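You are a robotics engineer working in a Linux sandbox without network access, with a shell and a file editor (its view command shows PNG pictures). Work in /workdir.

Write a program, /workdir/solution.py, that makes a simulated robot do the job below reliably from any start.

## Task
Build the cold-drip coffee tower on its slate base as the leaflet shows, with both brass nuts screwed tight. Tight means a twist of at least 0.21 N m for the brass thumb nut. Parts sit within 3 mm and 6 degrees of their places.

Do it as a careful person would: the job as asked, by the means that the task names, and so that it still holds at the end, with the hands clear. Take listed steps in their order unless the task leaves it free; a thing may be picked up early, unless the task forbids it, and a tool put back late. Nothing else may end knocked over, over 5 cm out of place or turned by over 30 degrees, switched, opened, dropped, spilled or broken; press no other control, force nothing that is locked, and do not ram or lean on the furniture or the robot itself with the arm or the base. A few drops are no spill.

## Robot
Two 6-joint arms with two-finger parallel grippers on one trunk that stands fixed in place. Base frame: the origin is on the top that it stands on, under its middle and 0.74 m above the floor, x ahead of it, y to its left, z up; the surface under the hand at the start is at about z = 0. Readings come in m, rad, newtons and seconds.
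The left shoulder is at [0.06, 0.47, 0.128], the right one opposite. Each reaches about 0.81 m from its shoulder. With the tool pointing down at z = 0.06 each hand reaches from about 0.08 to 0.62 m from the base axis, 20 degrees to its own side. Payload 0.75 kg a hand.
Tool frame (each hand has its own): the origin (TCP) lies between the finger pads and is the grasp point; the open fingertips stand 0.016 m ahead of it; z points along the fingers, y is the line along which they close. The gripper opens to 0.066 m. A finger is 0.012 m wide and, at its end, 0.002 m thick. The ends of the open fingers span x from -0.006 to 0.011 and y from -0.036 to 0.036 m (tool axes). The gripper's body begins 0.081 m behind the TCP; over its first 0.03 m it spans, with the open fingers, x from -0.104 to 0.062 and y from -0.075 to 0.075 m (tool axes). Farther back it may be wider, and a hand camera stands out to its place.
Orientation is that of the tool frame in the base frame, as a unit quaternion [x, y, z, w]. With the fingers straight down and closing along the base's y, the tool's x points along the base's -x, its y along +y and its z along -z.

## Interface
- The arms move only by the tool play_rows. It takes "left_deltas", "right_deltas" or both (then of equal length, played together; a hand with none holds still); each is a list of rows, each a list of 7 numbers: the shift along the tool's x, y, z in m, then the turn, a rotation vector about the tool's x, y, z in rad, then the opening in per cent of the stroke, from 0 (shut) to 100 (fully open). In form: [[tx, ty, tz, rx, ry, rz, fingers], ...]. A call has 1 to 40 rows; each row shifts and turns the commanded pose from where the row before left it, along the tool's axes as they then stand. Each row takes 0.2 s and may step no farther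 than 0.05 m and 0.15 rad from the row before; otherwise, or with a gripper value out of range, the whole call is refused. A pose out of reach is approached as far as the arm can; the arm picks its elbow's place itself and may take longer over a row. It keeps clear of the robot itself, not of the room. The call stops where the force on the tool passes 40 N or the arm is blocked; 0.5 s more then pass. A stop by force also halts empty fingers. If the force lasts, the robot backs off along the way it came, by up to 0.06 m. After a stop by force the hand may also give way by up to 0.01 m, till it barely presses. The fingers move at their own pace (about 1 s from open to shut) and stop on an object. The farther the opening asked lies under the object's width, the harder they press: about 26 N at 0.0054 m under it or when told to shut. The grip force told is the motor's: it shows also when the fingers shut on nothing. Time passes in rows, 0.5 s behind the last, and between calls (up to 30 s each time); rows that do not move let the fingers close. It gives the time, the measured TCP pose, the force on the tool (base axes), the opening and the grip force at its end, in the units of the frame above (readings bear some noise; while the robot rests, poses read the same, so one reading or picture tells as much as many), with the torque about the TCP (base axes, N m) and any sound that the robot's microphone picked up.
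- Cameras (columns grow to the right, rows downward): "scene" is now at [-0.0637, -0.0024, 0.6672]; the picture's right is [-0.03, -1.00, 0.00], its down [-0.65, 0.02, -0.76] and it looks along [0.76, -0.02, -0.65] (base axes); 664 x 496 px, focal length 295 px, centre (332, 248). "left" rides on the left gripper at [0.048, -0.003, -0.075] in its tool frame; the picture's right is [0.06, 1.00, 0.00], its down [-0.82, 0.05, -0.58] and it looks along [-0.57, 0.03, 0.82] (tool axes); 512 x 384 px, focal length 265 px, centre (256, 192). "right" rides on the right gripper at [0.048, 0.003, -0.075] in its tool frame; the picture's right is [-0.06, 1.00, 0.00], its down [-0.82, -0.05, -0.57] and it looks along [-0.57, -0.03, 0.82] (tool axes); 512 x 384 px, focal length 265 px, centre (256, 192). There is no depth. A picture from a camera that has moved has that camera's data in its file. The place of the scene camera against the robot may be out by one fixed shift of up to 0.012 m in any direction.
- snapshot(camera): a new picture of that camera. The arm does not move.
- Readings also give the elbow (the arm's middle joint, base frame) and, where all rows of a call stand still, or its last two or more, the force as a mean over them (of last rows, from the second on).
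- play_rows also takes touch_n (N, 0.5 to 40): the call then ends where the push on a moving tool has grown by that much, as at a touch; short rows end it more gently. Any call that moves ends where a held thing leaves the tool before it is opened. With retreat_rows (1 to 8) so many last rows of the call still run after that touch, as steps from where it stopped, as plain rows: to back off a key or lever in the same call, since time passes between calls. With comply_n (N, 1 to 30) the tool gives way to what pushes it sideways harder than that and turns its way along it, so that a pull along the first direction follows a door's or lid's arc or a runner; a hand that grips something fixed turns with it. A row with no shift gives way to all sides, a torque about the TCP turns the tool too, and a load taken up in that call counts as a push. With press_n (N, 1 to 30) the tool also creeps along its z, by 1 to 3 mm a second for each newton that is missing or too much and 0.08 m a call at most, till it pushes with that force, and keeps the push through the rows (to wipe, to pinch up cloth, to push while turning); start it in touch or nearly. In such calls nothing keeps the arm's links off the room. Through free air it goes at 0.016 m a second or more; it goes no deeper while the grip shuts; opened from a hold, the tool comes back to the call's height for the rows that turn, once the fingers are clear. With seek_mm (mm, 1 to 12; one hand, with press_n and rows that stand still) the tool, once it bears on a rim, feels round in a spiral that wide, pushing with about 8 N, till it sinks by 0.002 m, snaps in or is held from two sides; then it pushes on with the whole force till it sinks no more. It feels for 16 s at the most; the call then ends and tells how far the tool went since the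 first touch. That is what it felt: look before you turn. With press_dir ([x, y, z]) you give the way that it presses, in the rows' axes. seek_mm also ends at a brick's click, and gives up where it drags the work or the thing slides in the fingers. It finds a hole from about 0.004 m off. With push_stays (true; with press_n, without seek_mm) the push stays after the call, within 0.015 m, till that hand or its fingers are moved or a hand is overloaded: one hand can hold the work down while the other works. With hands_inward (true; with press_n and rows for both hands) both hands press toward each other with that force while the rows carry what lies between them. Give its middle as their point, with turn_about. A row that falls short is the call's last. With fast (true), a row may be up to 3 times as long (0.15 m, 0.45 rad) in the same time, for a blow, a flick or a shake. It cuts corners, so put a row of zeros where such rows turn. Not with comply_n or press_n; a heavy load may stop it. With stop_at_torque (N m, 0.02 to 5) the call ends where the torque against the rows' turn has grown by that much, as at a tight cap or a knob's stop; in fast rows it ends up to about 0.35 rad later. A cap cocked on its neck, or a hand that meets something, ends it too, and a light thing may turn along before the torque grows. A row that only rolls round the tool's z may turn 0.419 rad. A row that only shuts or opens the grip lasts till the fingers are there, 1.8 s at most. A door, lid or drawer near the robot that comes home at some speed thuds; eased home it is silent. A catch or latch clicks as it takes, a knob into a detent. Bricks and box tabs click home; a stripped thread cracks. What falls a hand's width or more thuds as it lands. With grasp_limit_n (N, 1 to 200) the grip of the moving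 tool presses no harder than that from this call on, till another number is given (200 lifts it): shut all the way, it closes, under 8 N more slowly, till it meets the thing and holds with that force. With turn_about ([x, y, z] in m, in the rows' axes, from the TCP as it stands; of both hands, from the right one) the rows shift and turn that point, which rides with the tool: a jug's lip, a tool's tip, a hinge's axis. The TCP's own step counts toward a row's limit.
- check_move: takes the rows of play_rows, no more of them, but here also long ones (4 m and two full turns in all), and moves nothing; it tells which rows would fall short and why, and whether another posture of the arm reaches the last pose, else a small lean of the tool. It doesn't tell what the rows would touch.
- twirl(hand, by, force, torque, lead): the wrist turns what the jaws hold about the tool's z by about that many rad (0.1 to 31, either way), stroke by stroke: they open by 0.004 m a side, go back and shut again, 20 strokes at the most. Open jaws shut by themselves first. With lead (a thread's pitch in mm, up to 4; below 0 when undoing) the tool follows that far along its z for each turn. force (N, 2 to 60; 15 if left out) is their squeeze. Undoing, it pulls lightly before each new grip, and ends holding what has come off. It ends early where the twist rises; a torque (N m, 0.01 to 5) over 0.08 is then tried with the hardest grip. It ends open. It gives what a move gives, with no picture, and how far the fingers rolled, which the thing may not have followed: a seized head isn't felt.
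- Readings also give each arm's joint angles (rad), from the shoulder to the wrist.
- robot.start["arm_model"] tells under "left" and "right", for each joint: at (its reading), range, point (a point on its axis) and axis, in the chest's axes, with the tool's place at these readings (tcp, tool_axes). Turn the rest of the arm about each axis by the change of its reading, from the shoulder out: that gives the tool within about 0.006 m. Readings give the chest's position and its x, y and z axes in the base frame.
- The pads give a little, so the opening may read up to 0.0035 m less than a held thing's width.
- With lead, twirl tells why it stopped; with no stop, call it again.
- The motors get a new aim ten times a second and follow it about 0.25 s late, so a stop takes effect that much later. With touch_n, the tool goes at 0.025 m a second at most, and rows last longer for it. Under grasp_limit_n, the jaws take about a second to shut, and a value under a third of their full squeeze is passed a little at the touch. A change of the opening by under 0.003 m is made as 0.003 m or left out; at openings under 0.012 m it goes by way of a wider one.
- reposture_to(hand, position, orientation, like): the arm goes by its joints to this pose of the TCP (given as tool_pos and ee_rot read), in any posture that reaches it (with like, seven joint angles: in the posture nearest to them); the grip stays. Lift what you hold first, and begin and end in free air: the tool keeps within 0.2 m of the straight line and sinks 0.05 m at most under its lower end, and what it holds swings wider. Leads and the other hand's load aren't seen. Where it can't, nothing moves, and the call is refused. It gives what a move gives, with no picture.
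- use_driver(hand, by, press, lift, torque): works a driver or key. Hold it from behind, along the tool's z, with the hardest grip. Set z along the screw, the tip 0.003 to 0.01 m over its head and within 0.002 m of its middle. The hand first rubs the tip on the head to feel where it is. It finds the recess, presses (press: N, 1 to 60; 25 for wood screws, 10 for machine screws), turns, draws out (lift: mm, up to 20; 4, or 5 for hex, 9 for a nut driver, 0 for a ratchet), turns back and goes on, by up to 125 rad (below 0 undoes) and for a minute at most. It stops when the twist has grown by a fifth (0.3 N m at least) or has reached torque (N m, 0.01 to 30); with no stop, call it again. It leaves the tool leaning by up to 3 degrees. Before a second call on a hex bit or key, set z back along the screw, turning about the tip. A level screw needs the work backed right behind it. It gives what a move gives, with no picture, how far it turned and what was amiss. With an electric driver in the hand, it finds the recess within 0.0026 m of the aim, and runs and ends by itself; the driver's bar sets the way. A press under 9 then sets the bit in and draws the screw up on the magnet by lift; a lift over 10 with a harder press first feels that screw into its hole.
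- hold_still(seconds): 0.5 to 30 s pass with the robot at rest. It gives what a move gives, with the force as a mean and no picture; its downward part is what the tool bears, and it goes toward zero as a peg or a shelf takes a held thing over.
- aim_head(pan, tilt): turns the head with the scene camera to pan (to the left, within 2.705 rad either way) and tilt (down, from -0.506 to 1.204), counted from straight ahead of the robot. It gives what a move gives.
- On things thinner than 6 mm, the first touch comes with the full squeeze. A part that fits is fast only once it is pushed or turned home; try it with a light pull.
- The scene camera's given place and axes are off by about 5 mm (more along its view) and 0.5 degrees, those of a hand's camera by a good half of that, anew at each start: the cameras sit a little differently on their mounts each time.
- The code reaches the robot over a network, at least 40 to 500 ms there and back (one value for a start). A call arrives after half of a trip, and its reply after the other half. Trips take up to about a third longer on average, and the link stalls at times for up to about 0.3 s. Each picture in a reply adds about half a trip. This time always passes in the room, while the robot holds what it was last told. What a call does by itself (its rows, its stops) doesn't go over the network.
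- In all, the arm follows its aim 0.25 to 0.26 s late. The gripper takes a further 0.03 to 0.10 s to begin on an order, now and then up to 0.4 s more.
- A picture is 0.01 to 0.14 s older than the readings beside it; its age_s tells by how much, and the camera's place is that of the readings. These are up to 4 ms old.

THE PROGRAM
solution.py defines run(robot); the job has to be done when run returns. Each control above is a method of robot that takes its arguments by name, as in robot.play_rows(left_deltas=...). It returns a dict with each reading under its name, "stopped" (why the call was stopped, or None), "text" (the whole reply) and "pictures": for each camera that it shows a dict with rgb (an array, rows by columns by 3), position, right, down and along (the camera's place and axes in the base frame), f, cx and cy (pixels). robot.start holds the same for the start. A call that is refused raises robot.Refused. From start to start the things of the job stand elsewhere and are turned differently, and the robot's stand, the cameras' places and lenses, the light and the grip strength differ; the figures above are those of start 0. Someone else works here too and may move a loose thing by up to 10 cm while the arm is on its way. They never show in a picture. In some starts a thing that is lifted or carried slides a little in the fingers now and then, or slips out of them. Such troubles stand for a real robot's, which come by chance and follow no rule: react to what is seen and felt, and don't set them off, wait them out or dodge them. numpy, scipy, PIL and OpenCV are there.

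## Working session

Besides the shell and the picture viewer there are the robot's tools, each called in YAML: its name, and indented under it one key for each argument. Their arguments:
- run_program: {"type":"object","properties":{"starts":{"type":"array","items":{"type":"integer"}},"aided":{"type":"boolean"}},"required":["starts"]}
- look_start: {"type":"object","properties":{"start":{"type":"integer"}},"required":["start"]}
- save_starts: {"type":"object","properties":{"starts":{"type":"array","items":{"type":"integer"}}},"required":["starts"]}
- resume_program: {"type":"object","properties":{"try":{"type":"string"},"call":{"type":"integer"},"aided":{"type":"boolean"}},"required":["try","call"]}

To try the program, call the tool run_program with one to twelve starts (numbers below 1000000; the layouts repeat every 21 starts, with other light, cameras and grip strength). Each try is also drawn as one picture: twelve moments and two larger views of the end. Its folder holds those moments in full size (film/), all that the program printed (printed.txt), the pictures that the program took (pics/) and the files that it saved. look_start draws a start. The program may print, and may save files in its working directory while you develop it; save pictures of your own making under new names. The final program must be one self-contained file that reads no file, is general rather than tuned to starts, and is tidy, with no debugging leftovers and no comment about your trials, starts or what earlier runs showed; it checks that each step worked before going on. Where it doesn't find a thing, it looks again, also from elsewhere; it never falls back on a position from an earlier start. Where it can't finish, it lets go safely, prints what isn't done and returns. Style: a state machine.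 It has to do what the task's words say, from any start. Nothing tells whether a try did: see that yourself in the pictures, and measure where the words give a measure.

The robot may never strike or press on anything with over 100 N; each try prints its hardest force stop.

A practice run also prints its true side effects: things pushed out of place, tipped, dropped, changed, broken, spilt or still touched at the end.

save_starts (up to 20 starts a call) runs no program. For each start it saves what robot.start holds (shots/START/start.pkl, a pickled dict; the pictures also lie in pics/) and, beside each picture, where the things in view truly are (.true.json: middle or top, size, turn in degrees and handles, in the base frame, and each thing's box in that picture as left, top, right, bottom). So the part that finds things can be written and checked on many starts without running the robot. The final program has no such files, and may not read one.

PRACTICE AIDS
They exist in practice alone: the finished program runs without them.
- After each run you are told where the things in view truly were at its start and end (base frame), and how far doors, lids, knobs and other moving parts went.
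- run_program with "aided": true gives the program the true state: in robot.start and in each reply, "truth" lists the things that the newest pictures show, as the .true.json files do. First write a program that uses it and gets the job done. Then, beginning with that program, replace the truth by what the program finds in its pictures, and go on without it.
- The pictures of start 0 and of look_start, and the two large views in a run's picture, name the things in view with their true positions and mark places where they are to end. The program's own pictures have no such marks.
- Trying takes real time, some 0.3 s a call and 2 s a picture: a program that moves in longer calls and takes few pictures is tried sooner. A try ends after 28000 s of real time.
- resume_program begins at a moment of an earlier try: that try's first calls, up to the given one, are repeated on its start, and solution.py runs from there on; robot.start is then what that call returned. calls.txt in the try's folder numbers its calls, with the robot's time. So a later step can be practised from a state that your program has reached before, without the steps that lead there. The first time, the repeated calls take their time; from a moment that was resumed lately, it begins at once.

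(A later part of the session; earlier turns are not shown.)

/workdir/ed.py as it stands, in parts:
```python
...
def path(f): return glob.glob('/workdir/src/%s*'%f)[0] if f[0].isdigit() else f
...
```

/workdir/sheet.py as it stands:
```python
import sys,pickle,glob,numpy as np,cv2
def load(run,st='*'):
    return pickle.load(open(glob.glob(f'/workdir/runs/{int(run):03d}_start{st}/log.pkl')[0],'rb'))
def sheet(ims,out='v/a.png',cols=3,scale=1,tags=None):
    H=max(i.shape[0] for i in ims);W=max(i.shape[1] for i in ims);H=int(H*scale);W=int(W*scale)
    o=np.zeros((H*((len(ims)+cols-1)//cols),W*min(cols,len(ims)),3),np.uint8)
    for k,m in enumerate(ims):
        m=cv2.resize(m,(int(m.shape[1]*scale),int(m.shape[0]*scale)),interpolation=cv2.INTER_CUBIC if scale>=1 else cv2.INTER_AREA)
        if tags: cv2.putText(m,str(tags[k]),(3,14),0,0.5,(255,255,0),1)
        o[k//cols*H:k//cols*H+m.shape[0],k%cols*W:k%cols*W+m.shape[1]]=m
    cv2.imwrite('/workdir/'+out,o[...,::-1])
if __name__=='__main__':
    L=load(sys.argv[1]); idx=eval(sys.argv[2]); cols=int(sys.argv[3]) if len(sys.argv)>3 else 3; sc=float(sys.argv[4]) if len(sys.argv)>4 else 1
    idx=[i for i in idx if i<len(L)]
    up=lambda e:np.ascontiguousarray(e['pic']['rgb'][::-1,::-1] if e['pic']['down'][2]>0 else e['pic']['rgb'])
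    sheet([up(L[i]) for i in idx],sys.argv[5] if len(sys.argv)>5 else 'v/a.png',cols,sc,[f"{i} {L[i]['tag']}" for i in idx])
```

```bash
cd /workdir; sed -n 245,345p src/60_skills.py; sed -n 1,290p src/70_machine.py
```

```text
        arm.grip(0 if part or arm.width < EMPTY else max(arm.opening, arm.width + 10 * MM))
        if part and arm.width < EMPTY:
            self.lose(part)
        else:
            arm.load = part
        if self.room(arm).gaps(arm.angles).min() < 10 * MM:
            self.withdraw(arm, UP if arm.load else -arm.pose[:3, 2])


class Spanner:
    """A hand that turns a nut on its post stroke by stroke, leaning round it."""

    def __init__(self, shop, nut, seat):
        self.shop, self.nut, self.seat = shop, nut, seat
        self.span, self.visit = best_stroke(shop.arms, seat.pose[:3, 3] - UP * seat.thread / 2, shop.besides(nut))
        if self.span < 17 * DEG:
            raise Setback("there is no room to turn the nut")
        self.arm, self.strokes = self.visit.arm, 0
        self.offset = frame(UP * seat.thread / 2 - seat.centre) @ self.visit.pose

    def pose_at(self, angle):
        return frame(self.nut.centre, rot_z(-angle)) @ self.offset

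    def follow_thread(self, angle):
        """Takes the nut to sit on its post, as much lower as that turn brings it."""
        depth = (self.seat.centre - self.nut.centre)[2] + NUT_PITCH * angle / (2 * np.pi)
        pose = shifted(self.seat.pose, -UP * np.clip(depth, -MM, self.seat.thread))
        self.shop.scene.put(self.nut, self.shop.base, pose, spread((0.2, 0.2, 0.5), 0))

    def look(self):
        view = self.arm.view()
        self.shop.jostle()
        self.shop.register(self.arm, view)
        self.shop.fit(view, [self.nut])

    def swing(self, angle, step, drop=0.0, **options):
        """Swings the hand round the nut to an angle, and tells whether it got there."""
        now = self.span / 2 + wrap(heading(self.offset[:, 1]) - heading(self.arm.pose[:, 1]) - self.span / 2)
        angles = np.linspace(now, angle, int(abs(angle - now) / step) + 2)[1:]
        return self.arm.trace([shifted(self.pose_at(a), -UP * drop) for a in angles], **options)

    def take_hold(self, angle):
        self.arm.grip(self.visit.hold.opening)
        self.swing(angle, 8 * DEG)
        self.arm.learn()
        if self.strokes % 4 == 0:
            self.look()
        self.strokes += 1
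        self.arm.settle(self.pose_at(angle), PAD, 1.1 * MM)
        self.shop.shut(self.arm, self.nut, self.visit.hold)

    def run_down(self):
        """One long stroke, which ends where the nut resists. Tells whether it ran free."""
        self.take_hold(0)
        free = self.swing(self.span, 6 * DEG, 2 * MM, stop_at_torque=0.06)
        self.follow_thread(self.span * free)
        return free

    def tighten(self):
        """One short, slow stroke, till the jaws slip round the nut. Tells whether the nut bore the full twist."""
        self.take_hold(self.span - 16 * DEG)
        bore = not self.swing(self.span, 1 * DEG, stop_at_torque=TIGHT + 0.02)
        if bore:
            self.swing(self.span, 1 * DEG, stop_at_torque=0.35)
        return bore

    def screw_home(self):
        """Runs the nut down, tightens it and tells whether it is tight."""
        self.shop.approach(self.nut, self.visit)
        self.follow_thread(0)
        borne = []
        while len(borne) < (9 if sum(borne) > 2 else 33):
            if self.strokes * self.span > 2 * np.pi * 1.7 * self.seat.thread / NUT_PITCH and not borne:
                raise Setback("the nut turns without getting tight")
            borne = [] if self.run_down() else borne + [self.tighten() for _ in range(3)]
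        self.shop.release(self.arm, self.visit.hold.opening)
        self.look()
        return sum(borne) > 1


# ---------------------------------------------------------------- the state machine

State = enum.Enum("State", "DECIDE SURVEY SEARCH SITE HAUL PLAN TAKE PUT SET_DOWN SCREW ACCEPT INSPECT RESEAT "
                           "RECOVER FINISH END")


class Job:
    """Each state is a method that returns the next state. A setback leads to RECOVER, too many of them to FINISH."""
    PATIENCE = 14

    def __init__(self, robot):
        self.robot, self.shop = robot, Workshop(robot)
        self.siting = self.leg = self.way = None
        self.sited = self.cocked = False
        self.tries, self.shunned, self.flaws = 0, [], []

    def run(self):
        state = State.DECIDE
        while state is not State.END and self.tries < 2 * self.PATIENCE:
            try:
                state = getattr(self, state.name.lower())()
            except (Setback, self.robot.Refused) as setback:
                print(f"{state.name}: {setback}")
                self.tries += 1
                state = State.RECOVER
        undone = [f"the {step.kind.name} is not in place" for step in STEPS[len(self.shop.built):]] + self.flaws
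        undone += ["the carafe sits cocked"] if self.cocked else []
        print("Not done: " + "; ".join(undone) if undone else "The tower is built.")

    @property
    def seat(self):
        return Seat(self.shop.base, STEPS[len(self.shop.built)], self.shop.built)

    @property
    def carrier(self):
        return next((arm for arm in self.shop.arms if arm.load), None)

    def planner(self, part):
        return Planner(self.shop.arms, part, self.shop.things, self.shunned)

    def decide(self):
        if self.tries > self.PATIENCE:
            return State.SET_DOWN if self.carrier and self.tries < self.PATIENCE + 5 else State.FINISH
        if len(self.shop.built) == len(STEPS):
            return State.INSPECT
        if not self.shop.base:
            return State.SURVEY
        if self.shop.lost:
            return State.SEARCH
        if self.carrier:
            return State.PUT
        return State.PLAN if self.sited else State.SITE

    def survey(self):
        """Finds all things and calibrates the arms."""
        views = self.shop.survey()
        self.shop.spot(views, False)
        self.shop.spot(views, True)
        for kind in self.shop.missing():
            self.shop.hunt(kind)
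        return State.DECIDE

    def search(self):
        """Finds a thing again that is no longer where it was."""
        if self.shop.base in self.shop.lost:
            self.shop.recover_base()
            self.sited = bool(self.shop.built)
        else:
            part, self.siting = self.shop.lost[0], None
            self.shop.recover_part(part)
            self.shop.hunt(part.kind)
        return State.DECIDE

    def site(self):
        """Weighs whether to haul the base to a better site. Its +x end is taken to be the one ahead or to the left."""
        shop, base = self.shop, self.shop.base
        base.local = frame(base.pose[:3, 3], rot_z(45 * DEG + wrap(base.yaw - 45 * DEG, np.pi)))
        self.siting = self.siting or Siting(shop.arms, shop.besides(base))
        self.leg = self.tries < self.PATIENCE - 3 and self.siting.next_leg(base.pose, 0.5 + 0.25 * self.tries)
        if self.leg:
            return State.HAUL
        self.sited, self.siting, self.tries = True, None, 0
        return State.DECIDE

    def haul(self):
        self.tries += 1
        self.shop.drag(*self.leg)
        return State.DECIDE

    def plan(self):
        """Checks whether the next part is in its seat, and if not, how to bring it there."""
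        seat = self.seat
        parts = self.shop.loose(seat.kind)
        for part in parts:
            if seat.has(part, (0, seat.thread)):
                self.way = Way(part=part, place=seat)
                return State.SCREW if seat.thread else State.ACCEPT
        if not parts:
            self.shop.hunt(seat.kind)
            self.tries += 1 if self.shop.loose(seat.kind) else 8
            return State.DECIDE
        ways = [self.planner(part).transfer(part, seat) for part in parts]
        if min(way.cost for way in ways) > 8:
            ways += [self.planner(part).relay(seat) for part in parts]
        ways = [way for way in ways if way.taking] or self.clearing_ways(parts[0])
        if not ways:
            self.shunned.clear()
            self.shop.lose(parts[0])
            raise Setback(f"there is no way to bring the {seat.kind.name}")
        self.way = min(ways, key=lambda way: way.cost)
        self.tries += 1
        return State.TAKE

    def clearing_ways(self, part):
        """A way to move the nearest neighbour that can be moved away from a part, if there is one."""
        shop = self.shop
        near = [thing for thing in shop.besides(part, *shop.built)
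                if thing.kind.sink and norm(thing.centre - part.centre) < 0.12]
        for thing in sorted(near, key=lambda thing: clearance(thing, [part])):
            step = next(step for step in reversed(STEPS) if step.kind is thing.kind)
            way = self.planner(thing).relay(Place(thing.kind, shop.base.pose @ step.local, thing.kind.sink), 0.12)
            if way.taking:
                return [way]
        return []

    def take(self):
        self.shunned.append(self.way.taking.pose)
        self.way.source = Place(self.way.part.kind, self.way.part.pose, 8 * MM)
        self.shop.take(self.way.part, self.way.taking)
        self.shunned.pop()
        self.way.puts = 0
        return State.PUT

    def put(self):
        """Brings the load to its place, as it now lies in the hand, and checks that it sits there."""
        arm, place = self.carrier, self.way.place
        hold = self.shop.hold_of(arm, self.way.taking.hold.slack)
        puttings = self.planner(arm.load).puttings(arm, hold, place)
        putting = cheapest(puttings, extra=lambda visit: visit.swinging(arm.angles))
        self.way.puts += 1
        if not putting or self.way.puts > 3:
            return State.SET_DOWN
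        self.shunned.append(putting.pose)
        part = self.shop.put(place, putting)
        self.shunned.pop()
        if isinstance(place, Seat) and part in self.shop.things:
            if place.has(part):
                return State.PLAN
            self.shop.lose(part)
        return State.DECIDE

    def set_down(self):
        """Puts the load down on the table."""
        arm = self.carrier
        planner, hold = self.planner(arm.load), self.shop.hold_of(arm, Hold.slack)
        options = [(rest, cost, cheapest(planner.puttings(arm, hold, rest)))
                   for cost, rest in (*planner.rests(), (3.0, self.way.source))]
        options = [(-cost - putting.cost, (rest, putting)) for rest, cost, putting in options if putting]
        if not options:
            raise Setback(f"there is no room to set the {arm.load.kind.name} down")
        _, (rest, putting) = best(options)[0]
        self.shunned.append(putting.pose)
        self.shop.put(rest, putting)
        return State.DECIDE

    def screw(self):
        """Screws the nut home, and checks that it has come down on the shelf and is tight."""
        nut, seat = self.way.part, self.way.place
        tight = Spanner(self.shop, nut, seat).screw_home()
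        if not seat.has(nut, (seat.thread, seat.thread)):
            raise Setback("the nut is stuck short of the shelf")
        if not tight:
            self.flaws.append(f"the jaws slipped on a nut before it bore {TIGHT} N m")
        return State.ACCEPT

    def accept(self):
        self.shop.built.append(self.way.part)
        self.shop.steady()
        self.tries, self.shunned = 0, []
        print(f"The {self.way.part.kind.name} is in place.")
        return State.DECIDE

    def inspect(self):
        """Checks that the work on the tower has not jolted the carafe onto the rim of its shallow recess."""
        shop, number = self.shop, [step.kind.name for step in STEPS].index("carafe")
        self.way = Way(part=shop.built[number], place=Seat(shop.base, STEPS[number], shop.built))
        shop.observe(self.way.part, shop.built[number + 1])
        rise = (self.way.part.centre - self.way.place.centre)[2]
        self.cocked = rise / (3.5 * MM) + angle_between(self.way.part.pose[:3, 2], UP) / (7 * DEG) > 1
        return State.RESEAT if self.cocked else State.FINISH

    def reseat(self):
        self.tries += 3
        visit = self.planner(self.way.part).grasping()
        if not visit:
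            raise Setback("there is no room to take hold of the carafe")
        self.shunned.append(visit.pose)
        self.shop.reseat(self.way.part, self.way.place, visit)
        return State.DECIDE

    def recover(self):
        for arm in self.shop.arms:
            self.shop.make_safe(arm)
        return State.DECIDE

    def finish(self):
        """Leaves the hands empty and clear of the tower."""
        if self.carrier:
            self.shop.abandon(self.carrier)
        for arm in self.shop.arms:
            self.shop.park(arm)
        return State.END


def run(robot):
    Job(robot).run()
```

```bash
cd /workdir && cat runs/060_start76/printed.txt; cat pics.py; python3 - <<'E'
import glob,os
for s in (76,78,79):
    L=[l.split() for l in open('runs/060_start%d/calls.txt'%s)]
    fs=sorted(glob.glob('runs/060_start%d/pics/*.png'%s),key=lambda f:int(os.path.basename(f).split('_')[0]))
    print(s,len(L),len(fs))
    print(' '.join(os.path.basename(f)[:-4].replace('_left','L').replace('_right','R').replace('_scene','S') for f in fs))
E
cat runs/060_start76/pics/$(ls runs/060_start76/pics | grep json | tail -1)
```

```text
HAUL: the left arm fell short: stopped in row 6 (left hand): the force on the tool passed its limit at 40 N (the readings are from after the stop); the commanded pose is now the measured one
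The post is in place.
The post is in place.
The carafe is in place.
The funnel is in place.
The wide shelf is in place.
The beaker is in place.
The sieve is in place.
The spreader is in place.
The narrow shelf is in place.
SCREW: the left arm fell short: stopped in row 5 (left hand): the held thing left the tool; the commanded pose is now the measured one
The nut is in place.
The nut is in place.
The dripper is in place.
The globe is in place.
The stopper is in place.
The tower is built.
# contact sheet of a run's own pictures: python3 pics.py RUN START "[file numbers]" cols scale
import sys,glob,json,cv2,numpy as np
from sheet import sheet
run,s=int(sys.argv[1]),int(sys.argv[2]); fs=[f for n in eval(sys.argv[3]) for f in glob.glob('/workdir/runs/%03d_start%d/pics/%03d_*.png'%(run,s,n))]
def im(f):
    m=cv2.imread(f)[...,::-1]; j=json.load(open(f[:-3]+'json')); m=(255*(m/255.)**.75).astype(np.uint8)
    return np.ascontiguousarray(m[::-1,::-1] if j['down'][2]>0 else m)
sheet([im(f) for f in fs],'v/a.png',int(sys.argv[4]),float(sys.argv[5]),[f.split('/')[-1][:-4] for f in fs])
76 1093 185
000S 000L 000R 002S 007S 010L 013L 016L 019L 021L 024L 029R 032R 034R 038R 042L 045L 047L 050L 053L 055L 058L 060L 079S 081L 085R 089L 091L 110S 112L 116R 120L 122L 144S 146R 150L 152L 154L 171S 173L 176R 181L 183L 200S 202L 205R 210L 212L 227S 229L 232R 234R 236R 243R 245R 247R 256R 261R 263R 265R 271R 273R 275R 282R 286R 288R 290R 300R 304R 306R 317R 321R 327L 329L 334L 336L 338L 348L 352L 354L 356L 362L 364L 366L 376L 380L 384R 386R 398R 400R 402R 423R 427R 431L 433L 441L 443L 445L 456L 460L 462L 464L 474L 476L 478L 490L 494L 496L 499L 507L 509L 511L 521L 525L 531R 533R 538R 540R 542R 552R 556R 559L 562L 567L 569L 571L 581L 585L 587L 589L 599L 622L 643L 665L 687L 709L 721L 723L 730L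 756L 783L 810L 832L 834L 836L 844L 846L 848L 858L 862L 866R 868R 875R 897R 917R 936R 956R 978R 1003R 1030R 1057R 1062L 1064L 1069L 1071L 1073L 1087L 1091L 1094L 1096L 1102L 1104L 1106L 1116L 1119L 1121L 1123L 1129L 1131L 1133L 1141L 1145L 1147L 1151R 1154L
78 889 154
000S 000L 000R 002S 006S 009L 012L 015L 018L 020L 023L 028R 031R 033R 036R 040L 043L 045L 048L 050L 053L 058R 061R 081S 083L 087R 090R 092R 101R 103R 105R 116R 120R 122R 124R 136R 139R 141R 153R 157R 161L 163L 168L 171L 173L 180L 185L 187L 189L 195L 199L 201L 209L 214L 218R 220R 226R 228R 230R 255R 259R 263L 265L 271L 273L 275L 286L 290L 292L 294L 300L 303L 305L 318L 323L 325L 327L 334L 336L 338L 344L 348L 353R 355R 360R 363R 365R 374R 378R 383L 385L 391L 393L 395L 400L 404L 408L 410L 415L 441L 468L 488L 511L 542L 566L 593L 620L 622L 624L 630L 632L 634L 643L 647L 653R 655R 665R 688R 711R 731R 754R 779R 808R 832R 836L 838L 847L 849L 851L 852S 854L 856L 861L 863L 865L 875L 879L 881L 883L 889L 892L 894L 904L 909L 912L 914L 919L 921L 923L 934L 937L 939L 942R 946L
79 1068 179
000S 000L 000R 002S 007S 010L 013L 016L 019L 021L 024L 029R 032R 035R 038R 042L 046L 050L 053L 055L 058L 060L 063L 065L 068L 071L 073L 091S 093R 097L 099L 102L 126S 128R 132L 135R 138R 148R 151R 153R 161R 166R 168R 170R 181R 183R 185R 197R 202R 205L 208L 214L 216L 218L 225L 229L 231L 233L 240L 242L 244L 257L 261L 266R 269R 275R 277R 279R 305R 309R 313L 315L 324L 326L 328L 339L 343L 345L 347L 352L 354L 356L 366L 370L 372L 374L 380L 383L 385L 394L 398L 403R 405R 411R 413R 415R 424R 428R 433L 435L 440L 442L 444L 456L 457R 468L 469R 481L 485L 488L 490L 495L 522L 543L 563L 584L 605L 627L 648L 669L 690L 713L 743L 773L 775L 777L 782L 784L 786L 795L 799L 804R 806R 813R 835R 858R 879R 901R 920R 946R 975R 990R 995L 997L 1003L 1005L 1007L 1015L 1019L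 1022L 1024L 1034L 1036L 1038L 1039S 1041L 1043L 1049L 1051L 1053L 1066L 1069L 1072L 1074L 1079L 1081L 1083L 1092L 1096L 1098L 1101L 1108L 1110L 1112L 1118L 1121L 1123L 1126R 1130L
{"position": [0.4648, -0.125, 0.2479], "right": [-0.9746, -0.2222, 0.0289], "down": [0.0062, 0.1016, 0.9948], "along": [-0.2239, 0.9697, -0.0976], "f": 264.7, "cx": 256.0, "cy": 192.0, "age_s": 0.12}
```

```bash
cd /workdir && export OMP_NUM_THREADS=1; python3 pics.py 60 76 "[599,665,709,721,723,730,756,783,810,832,1030,1057]" 4 0.6 && cp v/a.png v/s76.png; python3 pics.py 60 78 "[836,838,847,849,851,854,856,861,863,865,875,879]" 4 0.6 && cp v/a.png v/s78.png; python3 pics.py 60 79 "[1015,1019,1022,1024,1034,1036,1038,1041,1043,1049,1053,1066]" 4 0.6 && cp v/a.png v/s79.png
```

```text
(no output)
```

View /workdir/v/s76.png

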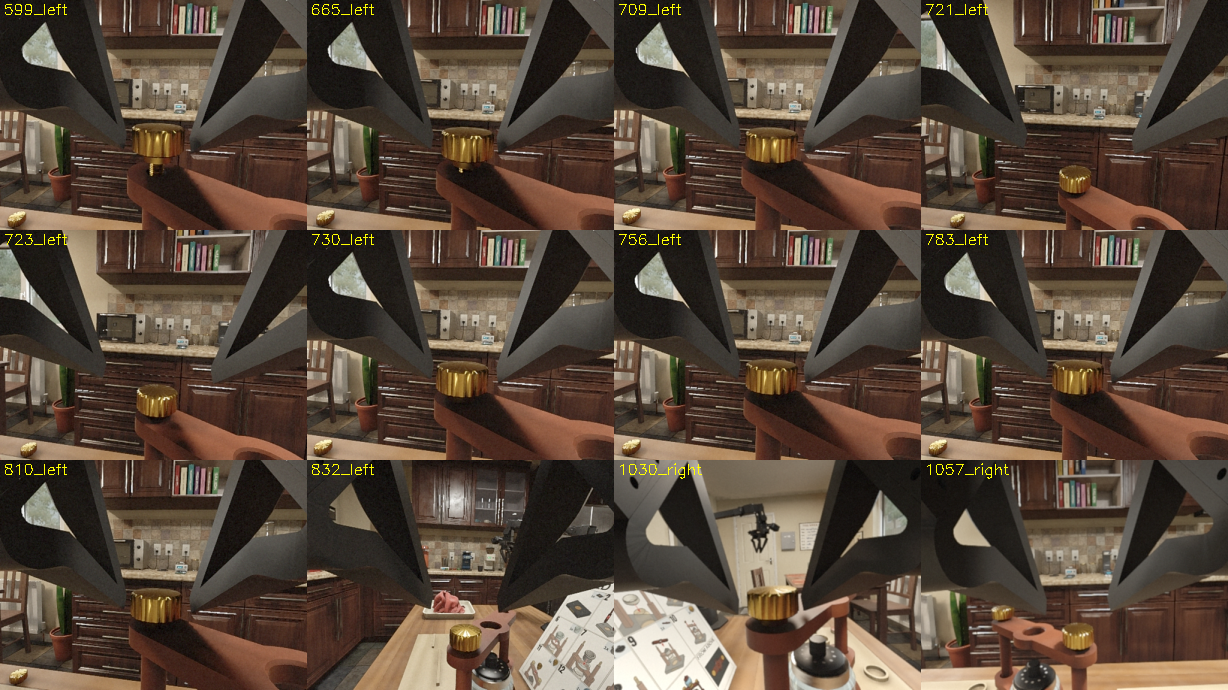

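View /workdir/v/s78.png

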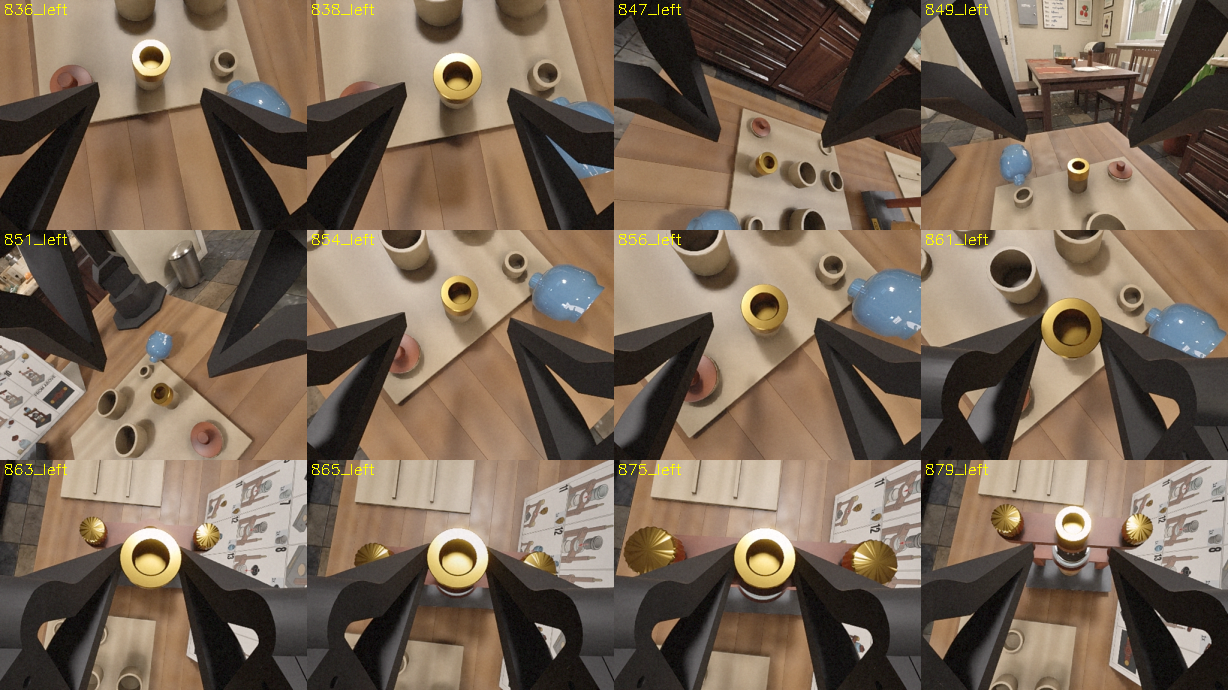

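View /workdir/v/s79.png

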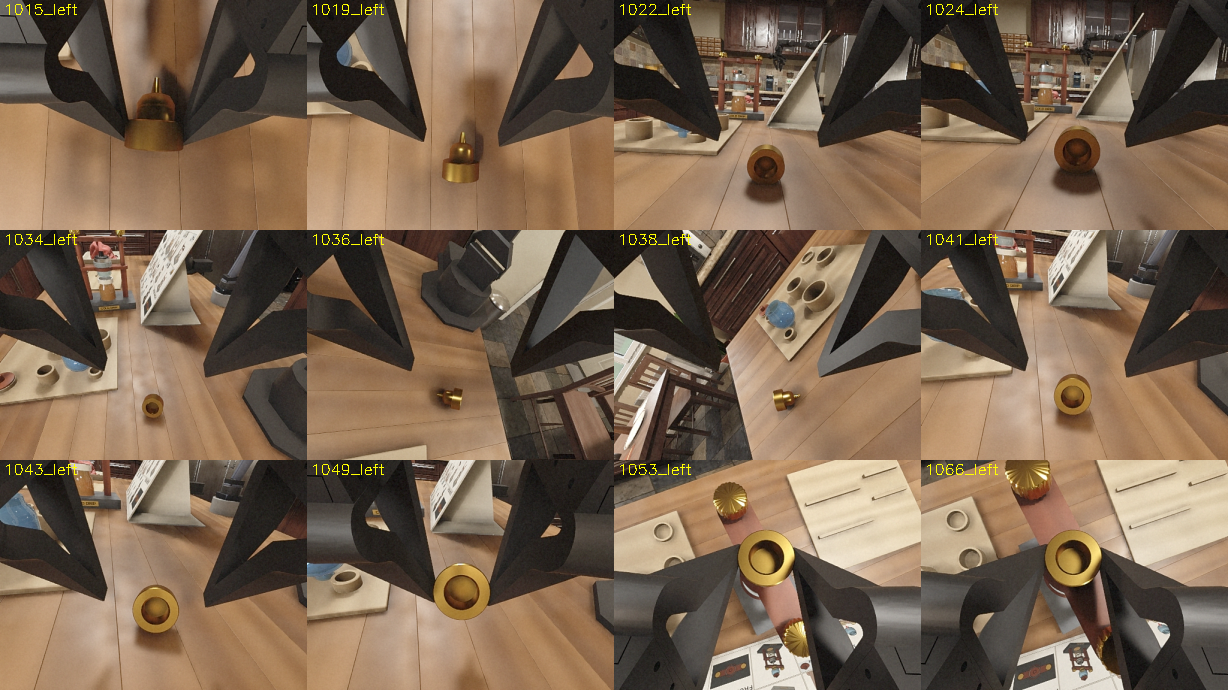

